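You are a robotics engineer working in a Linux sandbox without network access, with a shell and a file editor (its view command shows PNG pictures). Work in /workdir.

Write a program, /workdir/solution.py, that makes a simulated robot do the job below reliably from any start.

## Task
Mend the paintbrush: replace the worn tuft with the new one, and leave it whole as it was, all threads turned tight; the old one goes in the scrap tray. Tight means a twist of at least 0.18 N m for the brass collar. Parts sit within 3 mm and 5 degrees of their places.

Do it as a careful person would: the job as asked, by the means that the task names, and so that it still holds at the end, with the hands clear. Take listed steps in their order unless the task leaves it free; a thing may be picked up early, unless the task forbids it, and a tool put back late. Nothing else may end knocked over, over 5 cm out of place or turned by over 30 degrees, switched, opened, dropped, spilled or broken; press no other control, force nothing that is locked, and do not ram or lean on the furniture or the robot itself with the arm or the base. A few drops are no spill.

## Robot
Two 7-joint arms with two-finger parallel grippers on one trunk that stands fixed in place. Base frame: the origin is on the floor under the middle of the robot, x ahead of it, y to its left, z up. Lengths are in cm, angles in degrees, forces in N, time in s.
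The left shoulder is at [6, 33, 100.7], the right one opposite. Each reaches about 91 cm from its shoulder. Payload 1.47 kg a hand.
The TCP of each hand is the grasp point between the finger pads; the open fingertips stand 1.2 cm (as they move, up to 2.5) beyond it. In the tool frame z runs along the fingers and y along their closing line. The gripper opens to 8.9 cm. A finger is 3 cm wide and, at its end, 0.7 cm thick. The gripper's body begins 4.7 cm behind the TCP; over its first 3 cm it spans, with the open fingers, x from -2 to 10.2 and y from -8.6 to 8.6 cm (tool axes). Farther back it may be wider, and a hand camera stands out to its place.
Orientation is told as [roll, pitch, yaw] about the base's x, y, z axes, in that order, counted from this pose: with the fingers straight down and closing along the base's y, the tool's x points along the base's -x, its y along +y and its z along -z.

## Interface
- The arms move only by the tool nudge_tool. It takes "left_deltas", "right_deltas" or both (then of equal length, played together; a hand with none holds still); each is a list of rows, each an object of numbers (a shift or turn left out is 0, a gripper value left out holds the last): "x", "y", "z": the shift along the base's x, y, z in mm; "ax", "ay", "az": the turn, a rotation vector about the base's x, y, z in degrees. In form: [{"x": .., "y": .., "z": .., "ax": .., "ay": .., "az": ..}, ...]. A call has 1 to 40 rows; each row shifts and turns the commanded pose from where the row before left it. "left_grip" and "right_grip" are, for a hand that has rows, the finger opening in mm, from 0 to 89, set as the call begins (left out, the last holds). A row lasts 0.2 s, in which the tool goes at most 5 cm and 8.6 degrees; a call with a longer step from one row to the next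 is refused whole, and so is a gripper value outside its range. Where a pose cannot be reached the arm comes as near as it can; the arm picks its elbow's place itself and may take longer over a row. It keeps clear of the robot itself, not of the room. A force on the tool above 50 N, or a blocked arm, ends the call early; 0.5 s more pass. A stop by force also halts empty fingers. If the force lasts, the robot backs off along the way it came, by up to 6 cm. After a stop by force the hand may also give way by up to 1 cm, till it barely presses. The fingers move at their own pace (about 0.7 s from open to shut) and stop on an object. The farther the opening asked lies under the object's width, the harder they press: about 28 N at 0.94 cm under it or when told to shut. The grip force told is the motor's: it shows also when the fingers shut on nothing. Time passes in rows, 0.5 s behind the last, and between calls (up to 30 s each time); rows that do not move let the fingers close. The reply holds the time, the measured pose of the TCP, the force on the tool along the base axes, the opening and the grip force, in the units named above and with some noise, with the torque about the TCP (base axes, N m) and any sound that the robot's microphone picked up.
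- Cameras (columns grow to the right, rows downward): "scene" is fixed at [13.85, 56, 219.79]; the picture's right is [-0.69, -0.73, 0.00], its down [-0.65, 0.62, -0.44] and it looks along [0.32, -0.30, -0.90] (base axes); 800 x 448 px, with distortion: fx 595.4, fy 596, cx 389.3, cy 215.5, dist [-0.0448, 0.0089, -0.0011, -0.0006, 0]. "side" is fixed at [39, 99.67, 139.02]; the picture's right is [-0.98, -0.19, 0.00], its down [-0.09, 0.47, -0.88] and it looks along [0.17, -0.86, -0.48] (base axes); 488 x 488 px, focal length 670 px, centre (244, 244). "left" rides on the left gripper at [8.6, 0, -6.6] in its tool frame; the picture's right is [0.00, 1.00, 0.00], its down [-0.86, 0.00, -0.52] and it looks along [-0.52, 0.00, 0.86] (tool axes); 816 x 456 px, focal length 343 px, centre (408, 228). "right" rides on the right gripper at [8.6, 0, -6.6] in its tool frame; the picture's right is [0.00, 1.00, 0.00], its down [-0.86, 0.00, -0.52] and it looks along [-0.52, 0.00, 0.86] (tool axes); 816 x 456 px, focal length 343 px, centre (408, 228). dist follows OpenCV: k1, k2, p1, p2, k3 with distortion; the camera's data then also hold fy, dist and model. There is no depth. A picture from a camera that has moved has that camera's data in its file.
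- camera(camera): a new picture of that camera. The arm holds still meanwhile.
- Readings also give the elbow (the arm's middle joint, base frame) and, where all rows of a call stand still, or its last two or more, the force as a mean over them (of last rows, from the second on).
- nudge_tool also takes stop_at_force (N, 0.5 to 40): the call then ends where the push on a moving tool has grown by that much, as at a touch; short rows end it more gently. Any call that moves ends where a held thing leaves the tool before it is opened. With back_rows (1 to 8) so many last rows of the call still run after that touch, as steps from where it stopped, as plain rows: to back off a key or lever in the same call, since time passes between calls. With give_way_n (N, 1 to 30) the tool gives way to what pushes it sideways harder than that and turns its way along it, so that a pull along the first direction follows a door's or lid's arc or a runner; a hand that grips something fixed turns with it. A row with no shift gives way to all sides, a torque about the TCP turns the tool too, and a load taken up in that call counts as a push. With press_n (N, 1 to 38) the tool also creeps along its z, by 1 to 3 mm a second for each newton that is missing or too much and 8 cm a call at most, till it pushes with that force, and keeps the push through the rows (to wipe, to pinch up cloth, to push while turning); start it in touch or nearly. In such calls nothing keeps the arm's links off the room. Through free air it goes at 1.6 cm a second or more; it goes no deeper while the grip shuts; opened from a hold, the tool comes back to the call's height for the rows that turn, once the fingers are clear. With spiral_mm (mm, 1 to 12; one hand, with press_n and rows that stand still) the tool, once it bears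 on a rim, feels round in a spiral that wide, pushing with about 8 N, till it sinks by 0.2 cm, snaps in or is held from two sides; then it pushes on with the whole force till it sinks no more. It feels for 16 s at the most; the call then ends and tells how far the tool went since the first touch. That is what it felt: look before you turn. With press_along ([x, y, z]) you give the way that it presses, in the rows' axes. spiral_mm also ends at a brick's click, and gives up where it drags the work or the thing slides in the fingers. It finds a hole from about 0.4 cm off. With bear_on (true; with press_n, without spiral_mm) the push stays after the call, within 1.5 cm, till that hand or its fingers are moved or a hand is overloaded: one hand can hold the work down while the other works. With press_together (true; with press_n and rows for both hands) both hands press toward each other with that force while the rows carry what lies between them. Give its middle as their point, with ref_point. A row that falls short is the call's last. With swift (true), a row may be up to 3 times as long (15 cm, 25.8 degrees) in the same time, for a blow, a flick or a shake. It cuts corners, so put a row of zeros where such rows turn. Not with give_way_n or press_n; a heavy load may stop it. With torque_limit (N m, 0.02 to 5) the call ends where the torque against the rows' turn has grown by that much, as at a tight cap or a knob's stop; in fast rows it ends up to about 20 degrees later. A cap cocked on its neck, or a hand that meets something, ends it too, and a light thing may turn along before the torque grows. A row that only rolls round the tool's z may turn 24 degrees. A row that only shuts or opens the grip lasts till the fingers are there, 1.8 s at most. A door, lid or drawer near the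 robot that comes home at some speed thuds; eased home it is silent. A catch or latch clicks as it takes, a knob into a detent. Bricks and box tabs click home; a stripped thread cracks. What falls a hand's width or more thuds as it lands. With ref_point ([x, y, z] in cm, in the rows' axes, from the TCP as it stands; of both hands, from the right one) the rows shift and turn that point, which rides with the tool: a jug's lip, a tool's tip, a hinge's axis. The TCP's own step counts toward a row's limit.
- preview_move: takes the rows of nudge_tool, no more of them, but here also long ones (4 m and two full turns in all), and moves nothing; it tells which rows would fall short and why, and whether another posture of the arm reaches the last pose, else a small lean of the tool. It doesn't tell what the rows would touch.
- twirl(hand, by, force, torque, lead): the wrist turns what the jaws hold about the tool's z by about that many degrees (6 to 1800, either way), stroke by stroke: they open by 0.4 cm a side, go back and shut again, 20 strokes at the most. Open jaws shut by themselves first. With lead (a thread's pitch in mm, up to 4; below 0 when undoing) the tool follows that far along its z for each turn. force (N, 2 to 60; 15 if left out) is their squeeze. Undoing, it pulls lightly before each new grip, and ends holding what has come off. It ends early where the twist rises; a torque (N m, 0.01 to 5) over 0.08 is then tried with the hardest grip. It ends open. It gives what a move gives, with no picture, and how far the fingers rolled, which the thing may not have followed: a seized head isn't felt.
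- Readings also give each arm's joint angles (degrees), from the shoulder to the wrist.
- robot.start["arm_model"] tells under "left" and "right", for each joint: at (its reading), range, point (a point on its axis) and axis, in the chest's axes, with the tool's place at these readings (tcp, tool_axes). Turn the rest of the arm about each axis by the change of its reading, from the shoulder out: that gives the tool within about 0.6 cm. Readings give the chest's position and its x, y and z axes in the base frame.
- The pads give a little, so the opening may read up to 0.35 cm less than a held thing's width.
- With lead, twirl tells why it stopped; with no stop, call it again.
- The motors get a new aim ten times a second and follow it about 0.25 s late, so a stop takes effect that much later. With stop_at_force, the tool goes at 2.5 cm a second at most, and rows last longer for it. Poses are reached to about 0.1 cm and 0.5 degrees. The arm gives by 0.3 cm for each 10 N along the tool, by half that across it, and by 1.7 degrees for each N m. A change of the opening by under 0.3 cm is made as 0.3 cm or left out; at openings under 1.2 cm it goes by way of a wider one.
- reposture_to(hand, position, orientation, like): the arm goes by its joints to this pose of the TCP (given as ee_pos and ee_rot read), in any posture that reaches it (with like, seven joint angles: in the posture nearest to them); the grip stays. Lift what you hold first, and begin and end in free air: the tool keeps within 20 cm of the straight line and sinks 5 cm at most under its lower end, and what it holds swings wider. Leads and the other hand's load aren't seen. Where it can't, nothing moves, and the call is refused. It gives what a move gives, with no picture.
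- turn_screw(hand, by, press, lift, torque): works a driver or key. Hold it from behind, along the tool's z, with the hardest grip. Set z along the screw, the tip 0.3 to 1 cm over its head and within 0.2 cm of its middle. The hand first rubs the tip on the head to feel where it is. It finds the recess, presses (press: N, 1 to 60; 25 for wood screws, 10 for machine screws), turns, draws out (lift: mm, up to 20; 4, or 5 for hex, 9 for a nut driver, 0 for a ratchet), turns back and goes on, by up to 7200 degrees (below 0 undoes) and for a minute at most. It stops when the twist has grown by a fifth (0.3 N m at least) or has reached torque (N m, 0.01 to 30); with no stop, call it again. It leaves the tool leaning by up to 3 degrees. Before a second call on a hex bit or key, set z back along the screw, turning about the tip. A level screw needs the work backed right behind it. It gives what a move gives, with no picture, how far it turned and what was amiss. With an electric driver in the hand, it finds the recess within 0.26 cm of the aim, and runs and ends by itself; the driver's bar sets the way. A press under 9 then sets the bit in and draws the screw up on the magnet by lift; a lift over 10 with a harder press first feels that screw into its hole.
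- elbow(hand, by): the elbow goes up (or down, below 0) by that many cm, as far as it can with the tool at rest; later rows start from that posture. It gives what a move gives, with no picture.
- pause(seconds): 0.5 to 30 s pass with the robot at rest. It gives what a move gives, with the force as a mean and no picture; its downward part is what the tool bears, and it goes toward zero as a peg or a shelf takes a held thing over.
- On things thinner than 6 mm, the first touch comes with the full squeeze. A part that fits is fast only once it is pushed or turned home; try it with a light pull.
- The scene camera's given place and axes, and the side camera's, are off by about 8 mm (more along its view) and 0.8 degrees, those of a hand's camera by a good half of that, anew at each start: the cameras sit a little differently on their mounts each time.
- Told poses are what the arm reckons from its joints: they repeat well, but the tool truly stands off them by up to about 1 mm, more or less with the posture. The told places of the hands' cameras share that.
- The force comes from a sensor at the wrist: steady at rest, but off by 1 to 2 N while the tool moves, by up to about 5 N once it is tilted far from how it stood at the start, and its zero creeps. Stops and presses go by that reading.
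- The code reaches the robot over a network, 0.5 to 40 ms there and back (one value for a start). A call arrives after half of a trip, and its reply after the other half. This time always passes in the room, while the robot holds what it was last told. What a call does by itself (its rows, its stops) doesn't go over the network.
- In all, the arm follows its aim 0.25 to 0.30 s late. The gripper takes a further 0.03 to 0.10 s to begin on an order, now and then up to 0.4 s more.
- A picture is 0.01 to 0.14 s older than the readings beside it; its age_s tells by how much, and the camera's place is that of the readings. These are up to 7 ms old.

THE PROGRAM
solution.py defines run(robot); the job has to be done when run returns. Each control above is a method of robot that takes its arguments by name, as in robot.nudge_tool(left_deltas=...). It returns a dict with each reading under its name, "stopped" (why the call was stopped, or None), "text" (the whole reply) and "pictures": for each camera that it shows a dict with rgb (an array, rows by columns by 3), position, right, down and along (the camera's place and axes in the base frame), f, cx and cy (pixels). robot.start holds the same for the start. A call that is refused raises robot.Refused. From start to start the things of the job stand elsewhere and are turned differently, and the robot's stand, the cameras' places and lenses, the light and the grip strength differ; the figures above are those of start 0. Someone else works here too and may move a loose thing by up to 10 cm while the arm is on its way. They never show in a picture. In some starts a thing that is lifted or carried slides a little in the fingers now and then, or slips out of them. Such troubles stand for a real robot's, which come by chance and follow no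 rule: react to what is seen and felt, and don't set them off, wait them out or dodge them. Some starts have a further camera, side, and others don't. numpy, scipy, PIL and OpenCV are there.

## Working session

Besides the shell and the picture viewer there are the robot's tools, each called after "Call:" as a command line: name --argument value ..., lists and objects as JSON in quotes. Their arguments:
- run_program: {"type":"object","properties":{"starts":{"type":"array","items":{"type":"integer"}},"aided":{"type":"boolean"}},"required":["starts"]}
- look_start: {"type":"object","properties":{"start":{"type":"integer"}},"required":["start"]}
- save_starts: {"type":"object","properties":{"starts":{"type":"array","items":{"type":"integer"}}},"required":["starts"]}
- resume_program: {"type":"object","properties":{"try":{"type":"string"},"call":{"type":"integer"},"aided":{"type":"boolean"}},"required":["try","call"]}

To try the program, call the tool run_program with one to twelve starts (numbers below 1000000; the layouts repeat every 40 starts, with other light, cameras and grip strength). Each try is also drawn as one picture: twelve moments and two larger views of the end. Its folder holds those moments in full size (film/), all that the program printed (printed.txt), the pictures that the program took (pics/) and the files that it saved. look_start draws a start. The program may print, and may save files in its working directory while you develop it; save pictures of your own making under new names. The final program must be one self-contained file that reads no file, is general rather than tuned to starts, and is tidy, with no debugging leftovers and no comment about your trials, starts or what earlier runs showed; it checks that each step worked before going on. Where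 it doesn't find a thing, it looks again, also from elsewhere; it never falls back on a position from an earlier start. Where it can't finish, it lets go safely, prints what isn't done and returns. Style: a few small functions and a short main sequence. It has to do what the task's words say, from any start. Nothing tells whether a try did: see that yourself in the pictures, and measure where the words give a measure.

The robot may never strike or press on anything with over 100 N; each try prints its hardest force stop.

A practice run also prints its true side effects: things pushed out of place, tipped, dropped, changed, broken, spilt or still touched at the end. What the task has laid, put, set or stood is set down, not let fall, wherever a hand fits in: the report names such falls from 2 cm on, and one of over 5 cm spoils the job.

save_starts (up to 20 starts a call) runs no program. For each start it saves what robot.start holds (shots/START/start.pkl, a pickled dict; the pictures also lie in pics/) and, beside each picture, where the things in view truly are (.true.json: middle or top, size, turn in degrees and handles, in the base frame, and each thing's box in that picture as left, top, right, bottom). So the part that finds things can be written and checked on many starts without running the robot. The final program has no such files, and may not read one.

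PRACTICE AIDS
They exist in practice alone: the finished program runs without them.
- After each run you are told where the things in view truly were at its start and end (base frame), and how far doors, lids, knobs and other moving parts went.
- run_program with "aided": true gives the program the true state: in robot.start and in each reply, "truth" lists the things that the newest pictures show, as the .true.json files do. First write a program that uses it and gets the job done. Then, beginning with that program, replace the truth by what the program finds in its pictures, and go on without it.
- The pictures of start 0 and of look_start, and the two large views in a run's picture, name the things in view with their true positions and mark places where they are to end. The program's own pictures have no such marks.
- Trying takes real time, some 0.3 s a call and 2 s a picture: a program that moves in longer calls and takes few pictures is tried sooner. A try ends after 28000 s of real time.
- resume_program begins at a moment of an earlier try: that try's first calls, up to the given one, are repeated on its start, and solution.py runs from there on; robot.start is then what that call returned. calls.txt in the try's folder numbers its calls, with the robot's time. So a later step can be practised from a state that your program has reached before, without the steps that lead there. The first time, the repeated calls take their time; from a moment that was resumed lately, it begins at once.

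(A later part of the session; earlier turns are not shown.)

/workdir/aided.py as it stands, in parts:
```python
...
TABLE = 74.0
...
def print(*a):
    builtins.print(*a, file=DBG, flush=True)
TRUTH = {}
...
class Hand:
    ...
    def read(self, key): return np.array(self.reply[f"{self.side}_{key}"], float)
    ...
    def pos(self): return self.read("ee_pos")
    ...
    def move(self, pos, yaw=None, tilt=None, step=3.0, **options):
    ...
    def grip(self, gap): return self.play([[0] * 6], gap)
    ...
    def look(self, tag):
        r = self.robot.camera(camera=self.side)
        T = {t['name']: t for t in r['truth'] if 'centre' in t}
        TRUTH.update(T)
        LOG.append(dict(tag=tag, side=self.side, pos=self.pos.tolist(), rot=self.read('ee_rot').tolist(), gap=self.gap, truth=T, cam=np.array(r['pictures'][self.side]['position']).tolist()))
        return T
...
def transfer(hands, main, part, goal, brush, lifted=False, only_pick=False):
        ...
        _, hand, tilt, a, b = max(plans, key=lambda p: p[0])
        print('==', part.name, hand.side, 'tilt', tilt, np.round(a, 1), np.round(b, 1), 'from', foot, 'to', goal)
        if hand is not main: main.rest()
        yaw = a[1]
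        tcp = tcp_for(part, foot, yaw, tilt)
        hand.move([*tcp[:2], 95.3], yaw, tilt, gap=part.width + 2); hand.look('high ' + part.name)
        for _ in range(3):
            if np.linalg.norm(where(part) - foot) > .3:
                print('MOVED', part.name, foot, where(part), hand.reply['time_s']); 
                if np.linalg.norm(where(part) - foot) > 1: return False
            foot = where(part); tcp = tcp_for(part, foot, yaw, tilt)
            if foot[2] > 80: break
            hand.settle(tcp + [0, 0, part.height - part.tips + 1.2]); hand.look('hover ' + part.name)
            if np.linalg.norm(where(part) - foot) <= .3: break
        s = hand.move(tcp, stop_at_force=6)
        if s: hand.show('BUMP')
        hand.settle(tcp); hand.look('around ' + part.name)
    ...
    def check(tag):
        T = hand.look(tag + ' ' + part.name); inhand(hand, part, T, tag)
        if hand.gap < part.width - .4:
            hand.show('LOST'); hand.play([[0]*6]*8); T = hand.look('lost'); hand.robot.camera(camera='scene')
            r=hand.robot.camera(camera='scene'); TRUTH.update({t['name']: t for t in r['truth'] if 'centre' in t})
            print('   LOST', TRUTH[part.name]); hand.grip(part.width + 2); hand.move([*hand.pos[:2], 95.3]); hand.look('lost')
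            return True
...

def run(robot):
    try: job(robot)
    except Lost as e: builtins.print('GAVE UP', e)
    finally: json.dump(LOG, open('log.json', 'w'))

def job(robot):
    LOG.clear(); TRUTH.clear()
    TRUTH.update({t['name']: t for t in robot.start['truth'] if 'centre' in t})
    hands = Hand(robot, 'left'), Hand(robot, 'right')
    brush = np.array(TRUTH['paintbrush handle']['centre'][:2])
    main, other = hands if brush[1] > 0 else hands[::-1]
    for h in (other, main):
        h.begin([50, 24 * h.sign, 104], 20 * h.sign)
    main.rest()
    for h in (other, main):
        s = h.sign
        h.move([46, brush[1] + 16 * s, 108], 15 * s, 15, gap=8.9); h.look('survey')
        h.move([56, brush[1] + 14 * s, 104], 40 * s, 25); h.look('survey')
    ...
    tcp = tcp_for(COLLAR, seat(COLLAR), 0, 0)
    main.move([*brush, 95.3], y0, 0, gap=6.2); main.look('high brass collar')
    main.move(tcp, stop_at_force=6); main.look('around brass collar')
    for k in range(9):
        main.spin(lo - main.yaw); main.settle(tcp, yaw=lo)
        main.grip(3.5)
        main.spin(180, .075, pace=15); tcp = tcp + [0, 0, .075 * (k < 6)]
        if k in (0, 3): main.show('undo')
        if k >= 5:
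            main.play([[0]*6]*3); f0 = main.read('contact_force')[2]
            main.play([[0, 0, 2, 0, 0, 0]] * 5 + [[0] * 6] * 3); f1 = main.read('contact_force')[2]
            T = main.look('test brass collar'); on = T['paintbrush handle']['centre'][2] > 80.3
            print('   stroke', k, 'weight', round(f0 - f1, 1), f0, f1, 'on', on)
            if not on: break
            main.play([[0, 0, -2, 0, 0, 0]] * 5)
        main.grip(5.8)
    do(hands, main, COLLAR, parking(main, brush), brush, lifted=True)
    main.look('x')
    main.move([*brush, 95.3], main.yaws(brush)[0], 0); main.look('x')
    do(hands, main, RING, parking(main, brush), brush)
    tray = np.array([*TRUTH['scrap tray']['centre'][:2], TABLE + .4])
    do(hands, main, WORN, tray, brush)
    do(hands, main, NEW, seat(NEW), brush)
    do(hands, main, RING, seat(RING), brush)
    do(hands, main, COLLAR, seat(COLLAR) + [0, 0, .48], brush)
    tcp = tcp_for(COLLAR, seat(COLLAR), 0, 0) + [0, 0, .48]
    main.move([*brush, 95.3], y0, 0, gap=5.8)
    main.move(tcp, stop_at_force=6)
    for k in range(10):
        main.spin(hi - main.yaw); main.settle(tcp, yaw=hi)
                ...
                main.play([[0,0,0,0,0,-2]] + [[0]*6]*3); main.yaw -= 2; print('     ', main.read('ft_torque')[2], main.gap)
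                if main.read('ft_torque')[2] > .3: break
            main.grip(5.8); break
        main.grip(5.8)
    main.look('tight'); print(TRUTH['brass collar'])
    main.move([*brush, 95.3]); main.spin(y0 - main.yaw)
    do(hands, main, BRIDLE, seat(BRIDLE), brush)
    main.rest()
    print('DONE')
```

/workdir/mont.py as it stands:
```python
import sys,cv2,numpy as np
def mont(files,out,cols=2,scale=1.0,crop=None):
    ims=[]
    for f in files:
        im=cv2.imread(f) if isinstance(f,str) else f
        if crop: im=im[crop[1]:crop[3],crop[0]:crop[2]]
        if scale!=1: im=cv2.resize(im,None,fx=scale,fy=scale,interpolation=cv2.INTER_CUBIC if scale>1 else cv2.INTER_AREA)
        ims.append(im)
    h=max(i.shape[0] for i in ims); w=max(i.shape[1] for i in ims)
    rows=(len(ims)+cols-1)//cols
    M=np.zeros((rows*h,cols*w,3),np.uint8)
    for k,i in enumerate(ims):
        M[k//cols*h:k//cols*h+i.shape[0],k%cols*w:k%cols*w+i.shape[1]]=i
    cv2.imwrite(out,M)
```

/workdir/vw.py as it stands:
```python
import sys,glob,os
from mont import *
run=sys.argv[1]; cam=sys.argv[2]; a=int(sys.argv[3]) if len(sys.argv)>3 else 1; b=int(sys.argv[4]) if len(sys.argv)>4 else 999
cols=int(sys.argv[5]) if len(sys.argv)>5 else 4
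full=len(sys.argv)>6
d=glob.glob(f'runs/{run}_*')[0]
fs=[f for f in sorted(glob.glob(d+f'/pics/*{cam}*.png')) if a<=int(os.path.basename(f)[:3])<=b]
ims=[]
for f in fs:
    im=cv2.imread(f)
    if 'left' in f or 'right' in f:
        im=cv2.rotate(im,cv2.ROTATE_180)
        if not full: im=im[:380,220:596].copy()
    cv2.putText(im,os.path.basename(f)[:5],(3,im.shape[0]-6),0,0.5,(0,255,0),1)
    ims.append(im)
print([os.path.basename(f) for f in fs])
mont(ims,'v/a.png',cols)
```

```bash
cd /workdir && python vw.py 013 '' 1 999 3 full >/dev/null; ls runs/013_start9/pics | head -20; python - <<'E'
import json
L=json.load(open('/workdir/runs/013_start9/log.json'))
for i,l in enumerate(L): print(i,l['tag'],l['side'],l['pos'],l['rot'])
E
cat runs/013_start9/pics/00[1]*.json
```

```text
000_left.json
000_left.png
000_right.json
000_right.png
000_scene.json
000_scene.png
000_side.json
000_side.png
006_right.json
006_right.png
008_right.json
008_right.png
010_right.json
010_right.png
013_right.json
013_right.png
015_right.json
015_right.png
019_left.json
019_left.png
0 survey right [46.0, -4.97, 108.0] [-0.4, 15.0, -14.9]
1 survey right [56.06, -3.03, 104.01] [0.1, 25.1, -40.2]
2 calib right [52.92, 5.06, 96.02] [0.1, -0.1, -0.2]
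3 calib right [55.76, 6.54, 96.09] [0.0, -0.1, -49.7]
4 calib right [57.4, 6.95, 95.93] [-0.1, -0.1, -100.1]
5 survey left [46.07, 27.01, 108.08] [0.1, 14.6, 14.7]
6 survey left [55.97, 25.02, 103.85] [0.2, 25.3, 40.2]
7 calib left [56.0, 11.09, 96.05] [-0.3, -0.3, 0.0]
8 calib left [58.72, 9.47, 95.96] [0.1, 0.3, 50.2]
9 calib left [60.27, 8.97, 96.03] [0.1, -0.1, 99.7]
10 high twine bridle left [60.03, 11.05, 95.35] [-0.2, -0.2, 3.2]
11 around twine bridle left [60.0, 11.03, 89.9] [-0.2, -0.2, 2.6]
12 gripped twine bridle left [60.07, 10.99, 89.86] [-0.2, -0.2, 2.7]
13 lifted twine bridle left [60.05, 11.0, 95.51] [0.1, 0.3, 2.6]
14 carried twine bridle left [49.01, 10.96, 95.43] [0.2, -0.4, -1.7]
15 low twine bridle left [48.98, 11.09, 78.27] [-0.1, 0.1, -2.1]
16 down twine bridle left [48.97, 11.01, 76.86] [-0.1, 0.1, -2.1]
17 placed twine bridle left [49.04, 11.06, 95.35] [-0.2, 0.1, -2.2]
18 high brass collar left [59.98, 10.99, 95.23] [0.3, -0.2, 14.8]
19 around brass collar left [59.96, 10.91, 87.65] [0.0, 0.2, 15.2]
20 test brass collar left [59.93, 10.94, 89.06] [0.0, -0.6, -165.1]
21 test brass collar left [59.96, 10.98, 89.19] [0.3, 0.2, -164.8]
22 lifted brass collar left [59.97, 10.94, 95.69] [0.0, -0.2, -164.8]
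23 carried brass collar left [60.06, -0.94, 95.68] [-0.1, 0.1, 52.9]
24 low brass collar left [59.93, -1.05, 78.55] [-0.2, 0.1, 53.0]
25 down brass collar left [59.95, -1.03, 77.02] [-0.1, 0.1, 52.5]
26 placed brass collar left [59.95, -0.97, 95.27] [0.2, -0.1, 52.7]
27 x left [59.95, -0.97, 95.27] [0.2, -0.1, 52.7]
28 x left [60.01, 10.96, 95.27] [0.1, -0.1, 2.8]
29 high clamp ring left [60.0, 10.95, 95.3] [0.1, 0.0, 2.8]
30 around clamp ring left [59.95, 10.95, 88.34] [0.1, -0.1, 2.9]
31 gripped clamp ring left [59.97, 10.99, 88.34] [-0.3, 0.2, 2.8]
32 lifted clamp ring left [59.94, 11.08, 95.22] [0.1, 0.0, 2.8]
33 carried clamp ring left [50.0, 1.96, 95.18] [0.0, -0.1, -9.9]
34 low clamp ring left [49.99, 2.02, 78.17] [0.0, -0.2, -10.4]
35 down clamp ring left [50.01, 2.01, 76.62] [0.0, -0.1, -9.9]
36 placed clamp ring left [49.92, 2.05, 95.25] [0.0, 0.2, -10.4]
37 high worn tuft left [60.09, 10.95, 95.35] [0.0, 0.2, 2.6]
38 around worn tuft left [60.04, 10.99, 90.6] [0.1, 0.1, 2.6]
39 gripped worn tuft left [60.04, 10.99, 90.61] [0.1, 0.1, 2.6]
40 lifted worn tuft left [60.04, 10.98, 93.58] [0.1, 0.2, 3.1]
41 carried worn tuft left [55.73, 23.72, 93.62] [0.0, -0.2, 14.3]
42 low worn tuft left [55.7, 23.74, 81.99] [0.0, -0.1, 14.3]
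43 down worn tuft left [55.68, 23.71, 80.52] [0.1, -0.1, 14.3]
44 placed worn tuft left [55.65, 23.71, 95.25] [-0.3, 0.3, 14.3]
45 high new tuft left [67.57, 12.86, 95.33] [0.0, -0.2, 176.7]
46 hover new tuft left [67.45, 12.94, 85.03] [0.0, -0.1, 176.9]
47 around new tuft left [67.52, 13.02, 80.11] [0.2, 0.4, 176.9]
48 gripped new tuft left [67.52, 13.01, 80.12] [0.2, 0.4, 176.9]
49 lifted new tuft left [67.52, 13.03, 93.56] [0.0, -0.2, 176.9]
50 carried new tuft left [60.03, 11.06, 93.61] [-0.1, 0.1, 2.9]
51 down new tuft left [60.03, 10.95, 90.62] [-0.1, 0.0, 2.5]
52 placed new tuft left [59.93, 10.96, 95.28] [0.4, -0.2, 3.0]
53 high clamp ring left [50.07, 2.07, 95.31] [-0.1, 0.0, -10.0]
54 hover clamp ring left [50.02, 1.91, 78.52] [-0.1, 0.0, -10.0]
55 around clamp ring left [49.93, 2.02, 76.62] [-0.1, 0.0, -10.5]
56 gripped clamp ring left [49.94, 2.02, 76.62] [-0.1, 0.0, -10.5]
57 lifted clamp ring left [49.98, 1.98, 95.26] [0.3, -0.1, -10.1]
58 carried clamp ring left [60.04, 11.05, 95.19] [0.1, 0.1, 2.6]
59 down clamp ring left [60.04, 10.93, 88.34] [0.1, 0.1, 2.6]
60 placed clamp ring left [59.96, 10.96, 95.22] [0.0, -0.1, 3.1]
61 high brass collar left [60.11, -0.83, 95.38] [0.2, -0.1, 53.0]
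62 hover brass collar left [60.0, -0.89, 79.84] [0.1, 0.4, 52.8]
63 around brass collar left [60.0, -0.89, 76.98] [-0.3, -0.1, 52.8]
64 gripped brass collar left [60.0, -0.9, 77.0] [-0.4, -0.1, 52.8]
65 lifted brass collar left [59.99, -0.87, 95.49] [0.2, 0.0, 52.8]
66 carried brass collar left [60.01, 11.01, 95.5] [0.0, 0.0, 3.1]
67 down brass collar left [60.12, 10.95, 89.58] [0.0, 0.0, 3.1]
68 placed brass collar left [60.03, 10.99, 95.3] [-0.1, -0.1, 2.6]
69 tight left [60.02, 10.94, 87.73] [-0.1, 0.0, 167.7]
70 high twine bridle left [48.87, 11.11, 95.27] [-0.1, -0.1, -1.6]
71 hover twine bridle left [48.87, 11.1, 79.51] [0.0, 0.0, -2.0]
72 around twine bridle left [48.92, 11.11, 76.77] [0.0, 0.1, -1.9]
73 gripped twine bridle left [48.9, 11.11, 76.79] [0.0, 0.1, -1.9]
74 lifted twine bridle left [48.9, 11.15, 95.38] [0.0, 0.1, -2.0]
75 carried twine bridle left [59.99, 10.96, 95.37] [0.2, -0.3, 2.5]
76 down twine bridle left [59.86, 10.91, 89.75] [-0.1, 0.1, 2.8]
77 placed twine bridle left [59.8, 10.88, 95.24] [0.3, -0.1, 2.8]Traceback (most recent call last):
  File "/workdir/vw.py", line 17, in <module>
    mont(ims,'v/a.png',cols)
    ~~~~^^^^^^^^^^^^^^^^^^^^
  File "/workdir/mont.py", line 9, in mont
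    h=max(i.shape[0] for i in ims); w=max(i.shape[1] for i in ims)
ValueError: max() iterable argument is empty
cat: 'runs/013_start9/pics/00[1]*.json': No such file or directory
```

```bash
cd /workdir && cat > ds.py <<'E'
"""Load (picture, log entry) pairs of aided runs."""
import json,glob,os,cv2,numpy as np
def load(run):
    L=json.load(open(f'{run}/log.json'))
    out=[]
    fs=[f for f in sorted(glob.glob(f'{run}/pics/*.json')) if ('left' in f or 'right' in f) and not os.path.basename(f).startswith('000') and 'true' not in f]
    assert len(fs)==len(L),(run,len(fs),len(L))
    for f,l in zip(fs,L):
        l['file']=f[:-5]+'.png'; l['pic']=json.load(open(f)); out.append(l)
    return out
def rgb(l): return cv2.imread(l['file'])[...,::-1]
def sheet(ls,out='v/a.png',cols=2,crop=None,scale=1):
    from mont import mont
    ims=[]
    for l in ls:
        im=cv2.rotate(cv2.imread(l['file']),cv2.ROTATE_180)
        if crop: im=im[crop[1]:crop[3],crop[0]:crop[2]].copy()
        cv2.putText(im,l['tag'],(3,im.shape[0]-6),0,0.5,(0,255,0),1); ims.append(im)
    mont(ims,out,cols,scale)
E
python - <<'E'
from ds import *
L=load('runs/013_start9')
print(L[7]['pic']); print(L[7]['truth'])
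sheet([L[i] for i in (0,1,5,6,7,9)])
E
```

```text
{'position': [47.34, 11.17, 102.62], 'right': [-0.0002, 1.0, -0.0074], 'down': [0.854, 0.004, 0.5202], 'along': [0.5203, -0.0062, -0.854], 'f': 343.4, 'cx': 408.0, 'cy': 228.0, 'age_s': 0.043}
{'new tuft': {'name': 'new tuft', 'centre': [67.5, 13.0, 77.7], 'size': [3.0, 3.0, 7.4], 'yaw': 5.0, 'tilt': 0, 'foot_top_z': [74.0, 81.4]}, 'clamp ring': {'name': 'clamp ring', 'centre': [60.0, 11.0, 86.1], 'size': [3.6, 3.6, 0.9], 'yaw': -90.0, 'tilt': 0, 'foot_top_z': [85.7, 86.6]}, 'twine bridle': {'name': 'twine bridle', 'centre': [60.0, 11.0, 87.9], 'size': [3.2, 3.2, 1.8], 'yaw': -90.0, 'tilt': 0, 'foot_top_z': [87.0, 88.8]}, 'brass collar': {'name': 'brass collar', 'centre': [60.0, 11.0, 85.8], 'size': [4.6, 4.6, 2.3], 'yaw': -90.0, 'tilt': 0, 'foot_top_z': [84.7, 87.0]}, 'worn tuft': {'name': 'worn tuft', 'centre': [60.0, 11.0, 88.2], 'size': [3.0, 3.0, 7.4], 'yaw': -90.0, 'tilt': 0, 'foot_top_z': [84.5, 91.9]}, 'paintbrush handle': {'name': 'paintbrush handle', 'centre': [60.0, 11.0, 79.9], 'size': [3.7, 3.7, 10.7], 'yaw': -90.0, 'tilt': 0, 'foot_top_z': [74.6, 85.3]}, 'scrap tray': {'name': 'scrap tray', 'centre': [55.7, 23.7, 75.3], 'size': [12.0, 10.0, 2.6], 'yaw': -63.0, 'tilt': 0, 'foot_top_z': [74.0, 76.6]}, 'paintbrush leaflet': {'name': 'paintbrush leaflet', 'centre': [83.8, 12.0, 87.3], 'size': [42.0, 19.3, 26.5], 'yaw': -92.0, 'tilt': 0, 'foot_top_z': [74.0, 100.5]}, 'brush stock': {'name': 'brush stock', 'centre': [51.1, -33.0, 75.1], 'size': [15.2, 2.2, 11.2], 'yaw': -90.0, 'tilt': 90, 'foot_top_z': [74.0, 76.2]}, 'locking peg': {'name': 'locking peg', 'centre': [64.1, -26.9, 76.5], 'size': [1.3, 1.3, 4.1], 'yaw': -90.0, 'tilt': 0, 'foot_top_z': [74.5, 78.6]}, 'brush yoke': {'name': 'brush yoke', 'centre': [52.0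, -68.0, 74.5], 'size': [15.2, 2.2, 1.0], 'yaw': -87.0, 'tilt': 0, 'foot_top_z': [74.0, 75.0]}, 'short cane': {'name': 'short cane', 'centre': [68.7, -31.0, 77.8], 'size': [1.6, 1.6, 6.6], 'yaw': -90.0, 'tilt': 0, 'foot_top_z': [74.5, 81.1]}}
```

View /workdir/v/a.png

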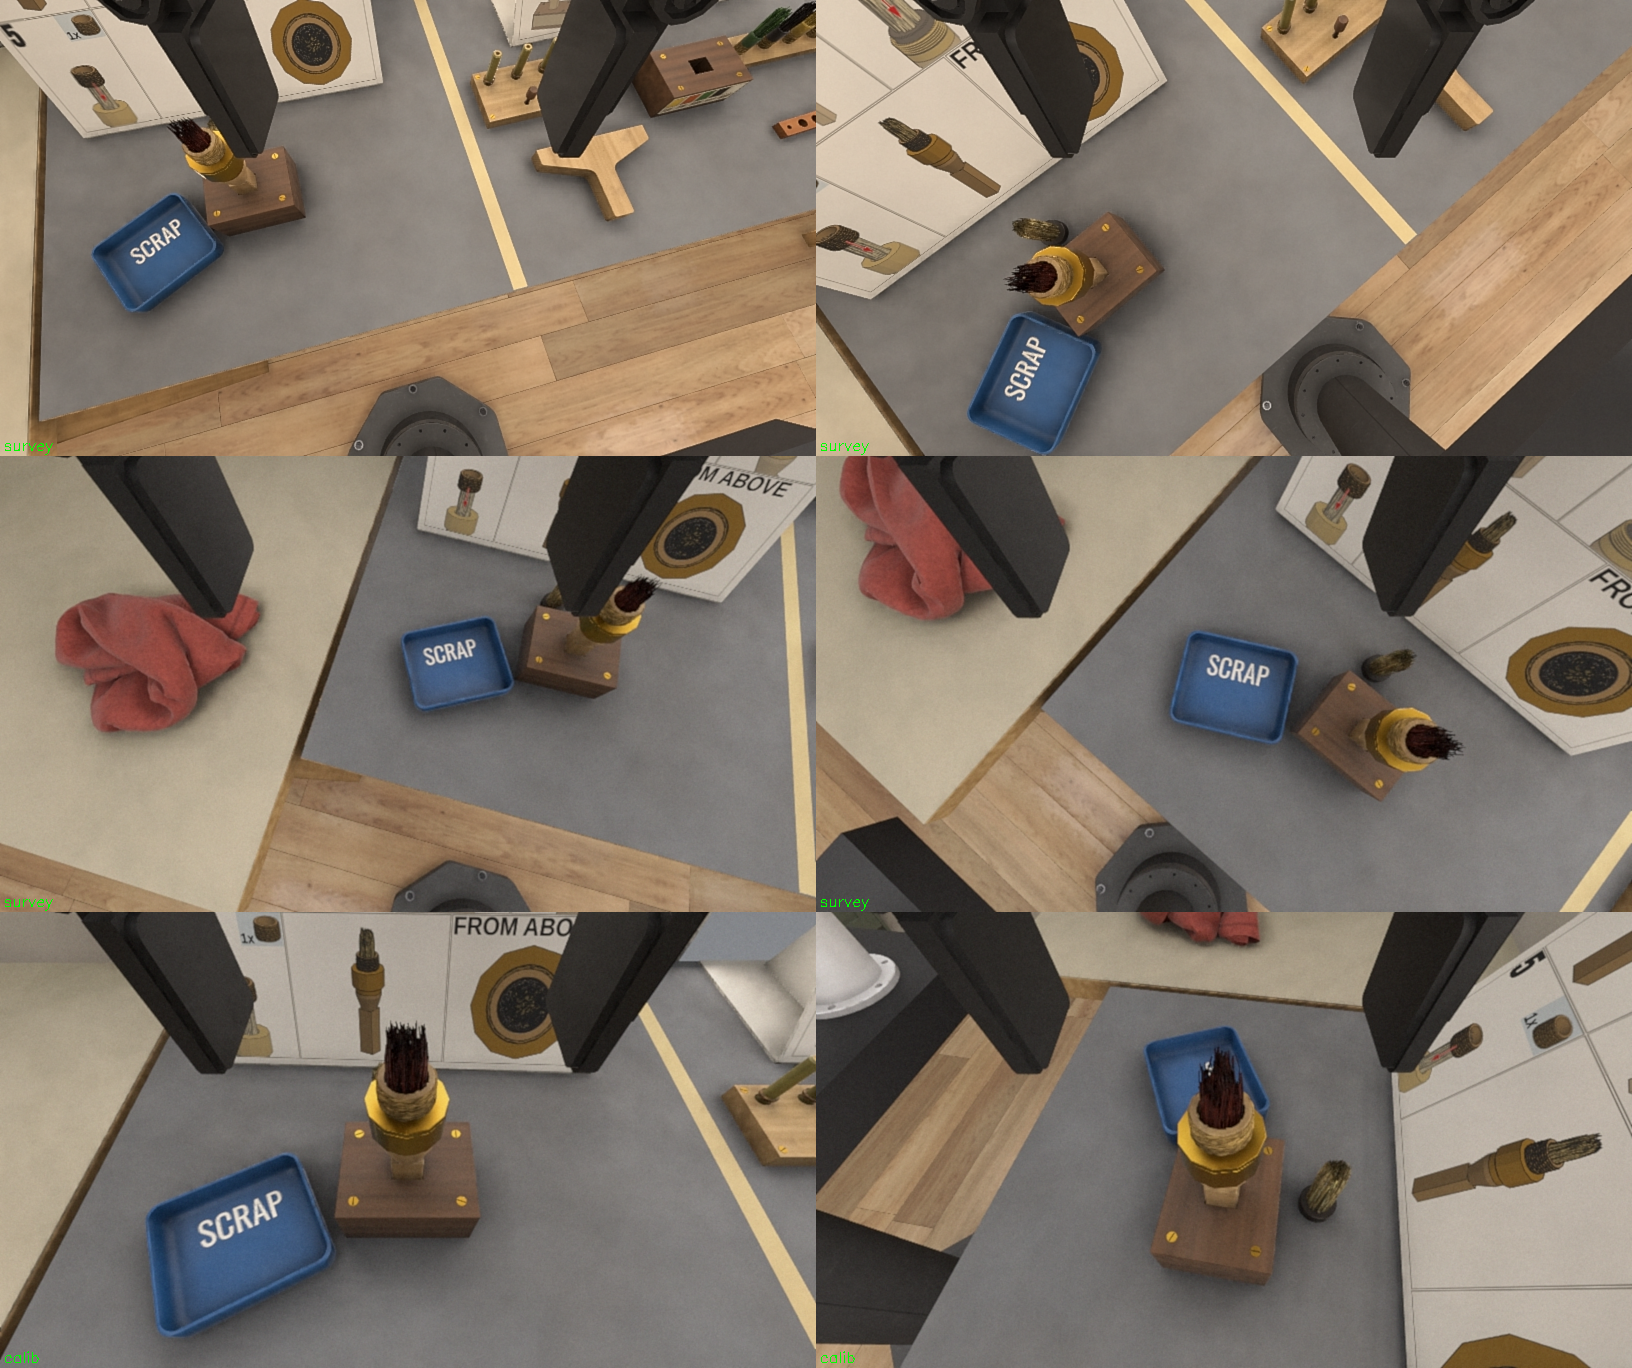

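```bash
cd /workdir && python - <<'E'
from ds import *
L=load('runs/013_start9')
sheet([L[i] for i in (10,11,13,14,17,21,22,26,29,30,32,33,36,45,46,49,50,54,58,62,66,67,71,75)],cols=6,crop=(258,0,558,340))
E
```

```text
(no output)
```

View /workdir/v/a.png

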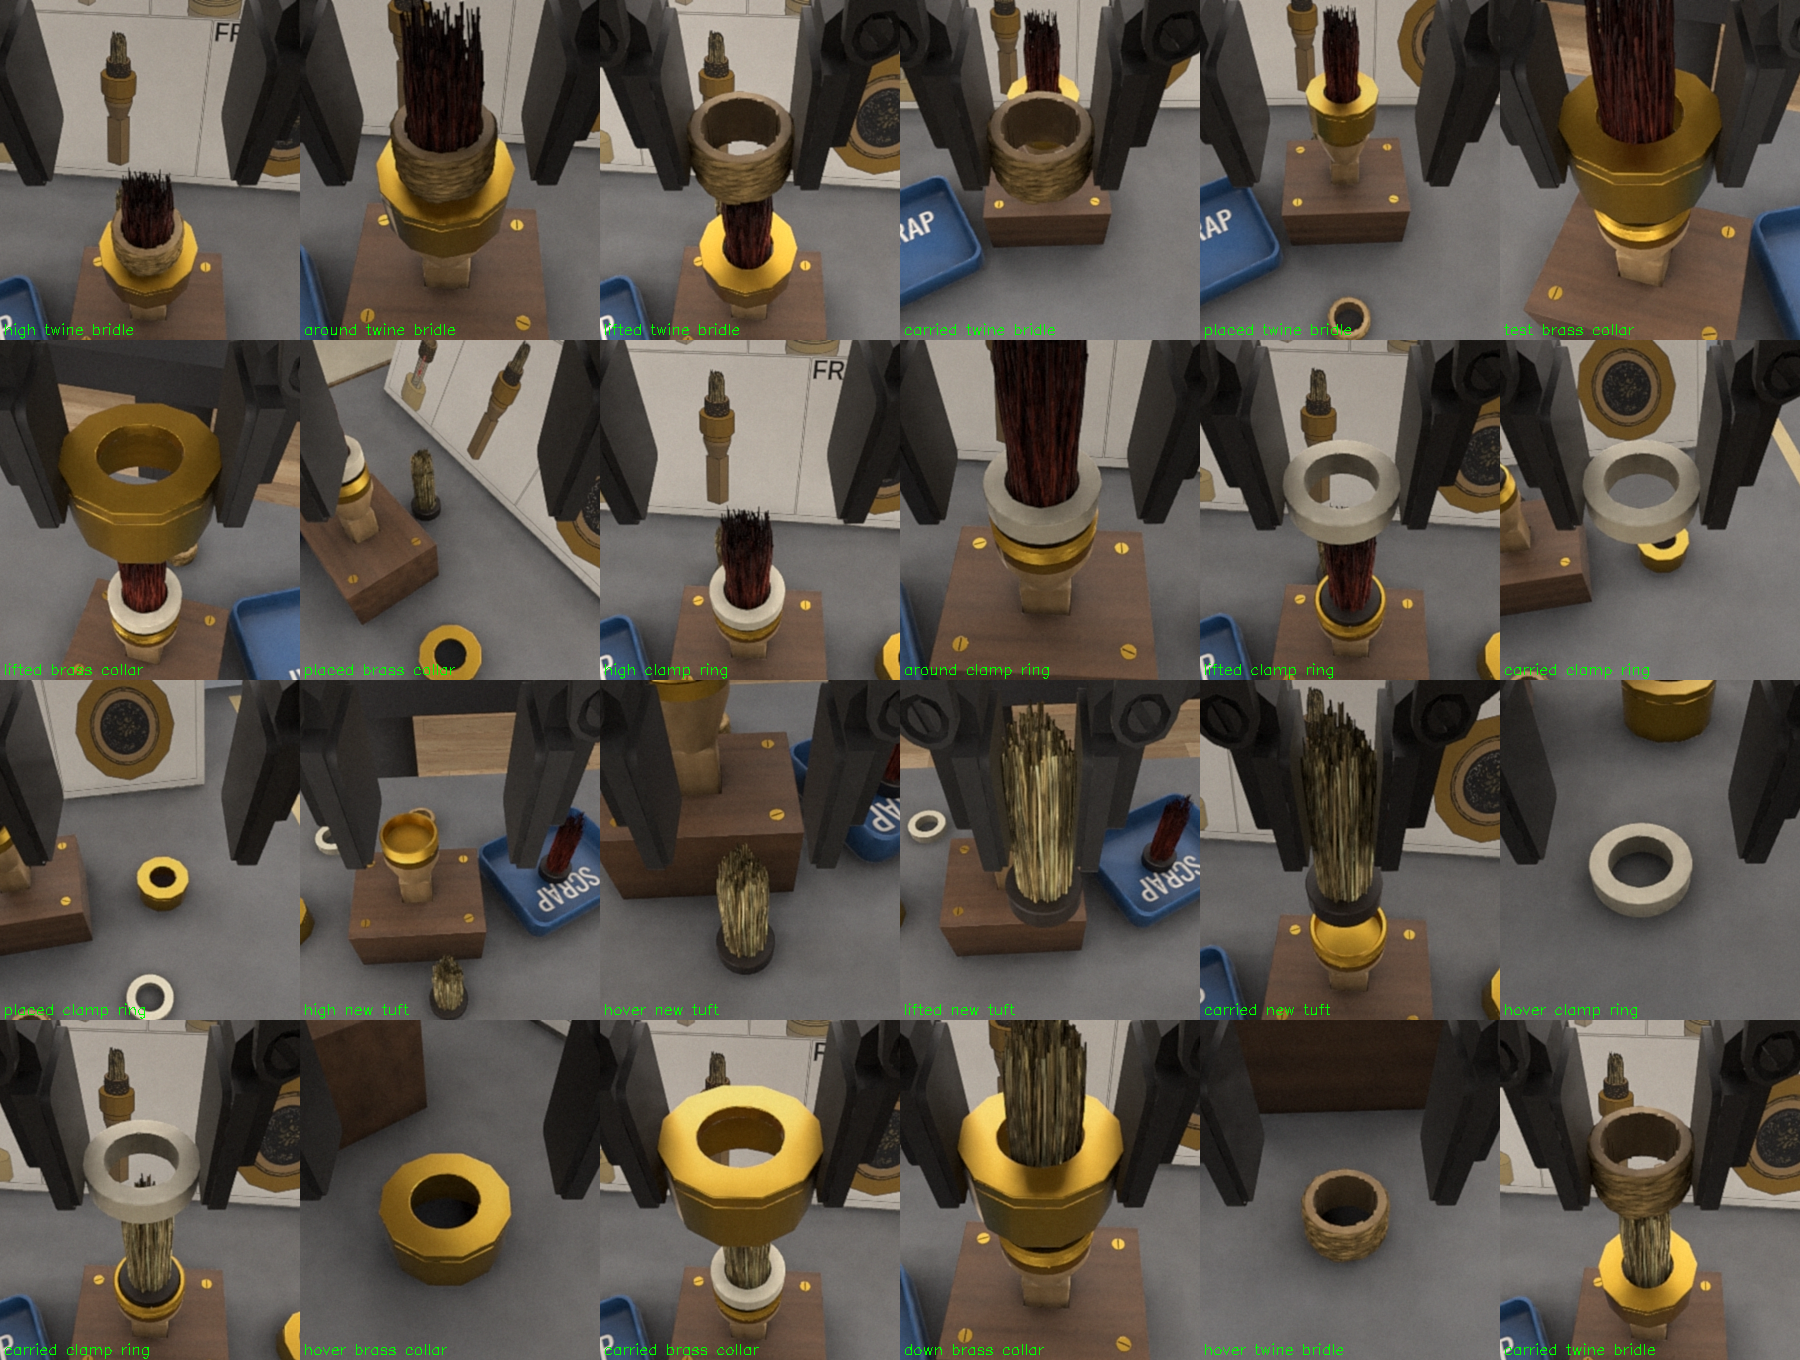

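```bash
cd /workdir && cat > slides.py <<'E'
import sys,glob,json,numpy as np
from scipy.spatial.transform import Rotation as R
for run in sorted(sum([glob.glob(f'runs/{a}_*') for a in sys.argv[1:]],[])):
    try: L=json.load(open(run+'/log.json'))
    except Exception: continue
    ref=None
    for l in L:
        w=l['tag'].split(' ',1)
        if w[0] in('gripped','test','lifted','carried','low','down') and w[1] in l['truth']:
            t=l['truth'][w[1]]
            r=R.from_euler('xyz',l['rot'],degrees=True)*R.from_euler('y',180,degrees=True)
            o=r.inv().apply(np.array(t['centre'])-l['pos'])
            if w[0] in('gripped','test'): ref=o; tl=t['tilt']
            elif np.linalg.norm(o-ref)>0.22 or abs(t['tilt']-tl)>2: print(run,l['tag'],np.round(o-ref,2),'tilt',t['tilt'],'gap',l['gap'])
E
python slides.py 011 012 013
```

```text
runs/011_start15 low brass collar [ 0.04 -0.05  0.32] tilt 1 gap 4.48
runs/011_start15 down brass collar [ 0.01 -0.    0.25] tilt 0 gap 4.48
runs/012_start0 carried brass collar [ 0.08 -0.03  0.24] tilt 0 gap 4.48
runs/012_start0 low brass collar [ 0.04 -0.04  0.26] tilt 0 gap 4.48
runs/013_start10 down brass collar [ 0.03 -0.06  0.07] tilt 4 gap 4.49
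runs/013_start13 carried brass collar [ 0.02 -0.01  0.3 ] tilt 0 gap 4.49
runs/013_start13 low brass collar [ 0.   -0.03  0.35] tilt 0 gap 4.49
runs/013_start13 down brass collar [ 0.05 -0.01  0.24] tilt 0 gap 4.49
runs/013_start37 down new tuft [-0.23 -0.02  0.01] tilt 0 gap 2.07
runs/013_start37 lifted brass collar [-0.07  0.04  5.53] tilt 0 gap 3.56
runs/013_start7 lifted brass collar [ 0.23 -0.09  0.6 ] tilt 1 gap 4.48
runs/013_start7 carried brass collar [ 0.43 -0.23  0.57] tilt 1 gap 4.48
runs/013_start7 low brass collar [ 0.69 -0.26 -0.85] tilt 6 gap 4.48
runs/013_start7 down brass collar [ 0.73 -0.18 -0.84] tilt 6 gap 4.48
```

```bash
cd /workdir && python - <<'E'
s=open('aided.py').read()
s=s.replace("brush = np.array(TRUTH['paintbrush handle']['centre'][:2])","brush = np.array([TRUTH[n] for n in ('brass collar','worn tuft','twine bridle','paintbrush handle') if n in TRUTH][0]['centre'][:2])")
s=s.replace("if k >= 5:","if k >= 7:")
s=s.replace("""    tray = np.array([*TRUTH['scrap tray']['centre'][:2], TABLE + .4])
""","""    tables(main, brush)
    tray = np.array([*TRUTH['scrap tray']['centre'][:2], TABLE + .4])
""")
s=s.replace("def run(robot):","""def tables(hand, brush):
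    s = hand.sign
    hand.move([*hand.pos[:2], 98], tilt=0)
    for dx, dy, yaw in ((-6, 12, 20), (-6, -10, -10)):
        hand.move([brush[0] + dx, brush[1] + s * dy, 104], s * yaw, 25, gap=8.9); hand.look('table')
    hand.move([*hand.pos[:2], 98], tilt=0)

def run(robot):""")
s=s.replace("print('MOVED', part.name","builtins.print('MOVED', part.name")
s=s.replace("print('   LOST', TRUTH[part.name]); hand.grip(part.width + 2); hand.move([*hand.pos[:2], 95.3]); hand.look('lost')",
 "builtins.print('LOST', tag, hand.pos, 'from', foot, TRUTH[part.name]); hand.grip(part.width + 2); hand.move([*hand.pos[:2], 95.3]); hand.look('lost'); tables(hand, brush)")
s=s.replace("    print('DONE')","    builtins.print('DONE')")
open('aided.py','w').write(s)
E
cp aided.py solution.py
```

```text
(no output)
```

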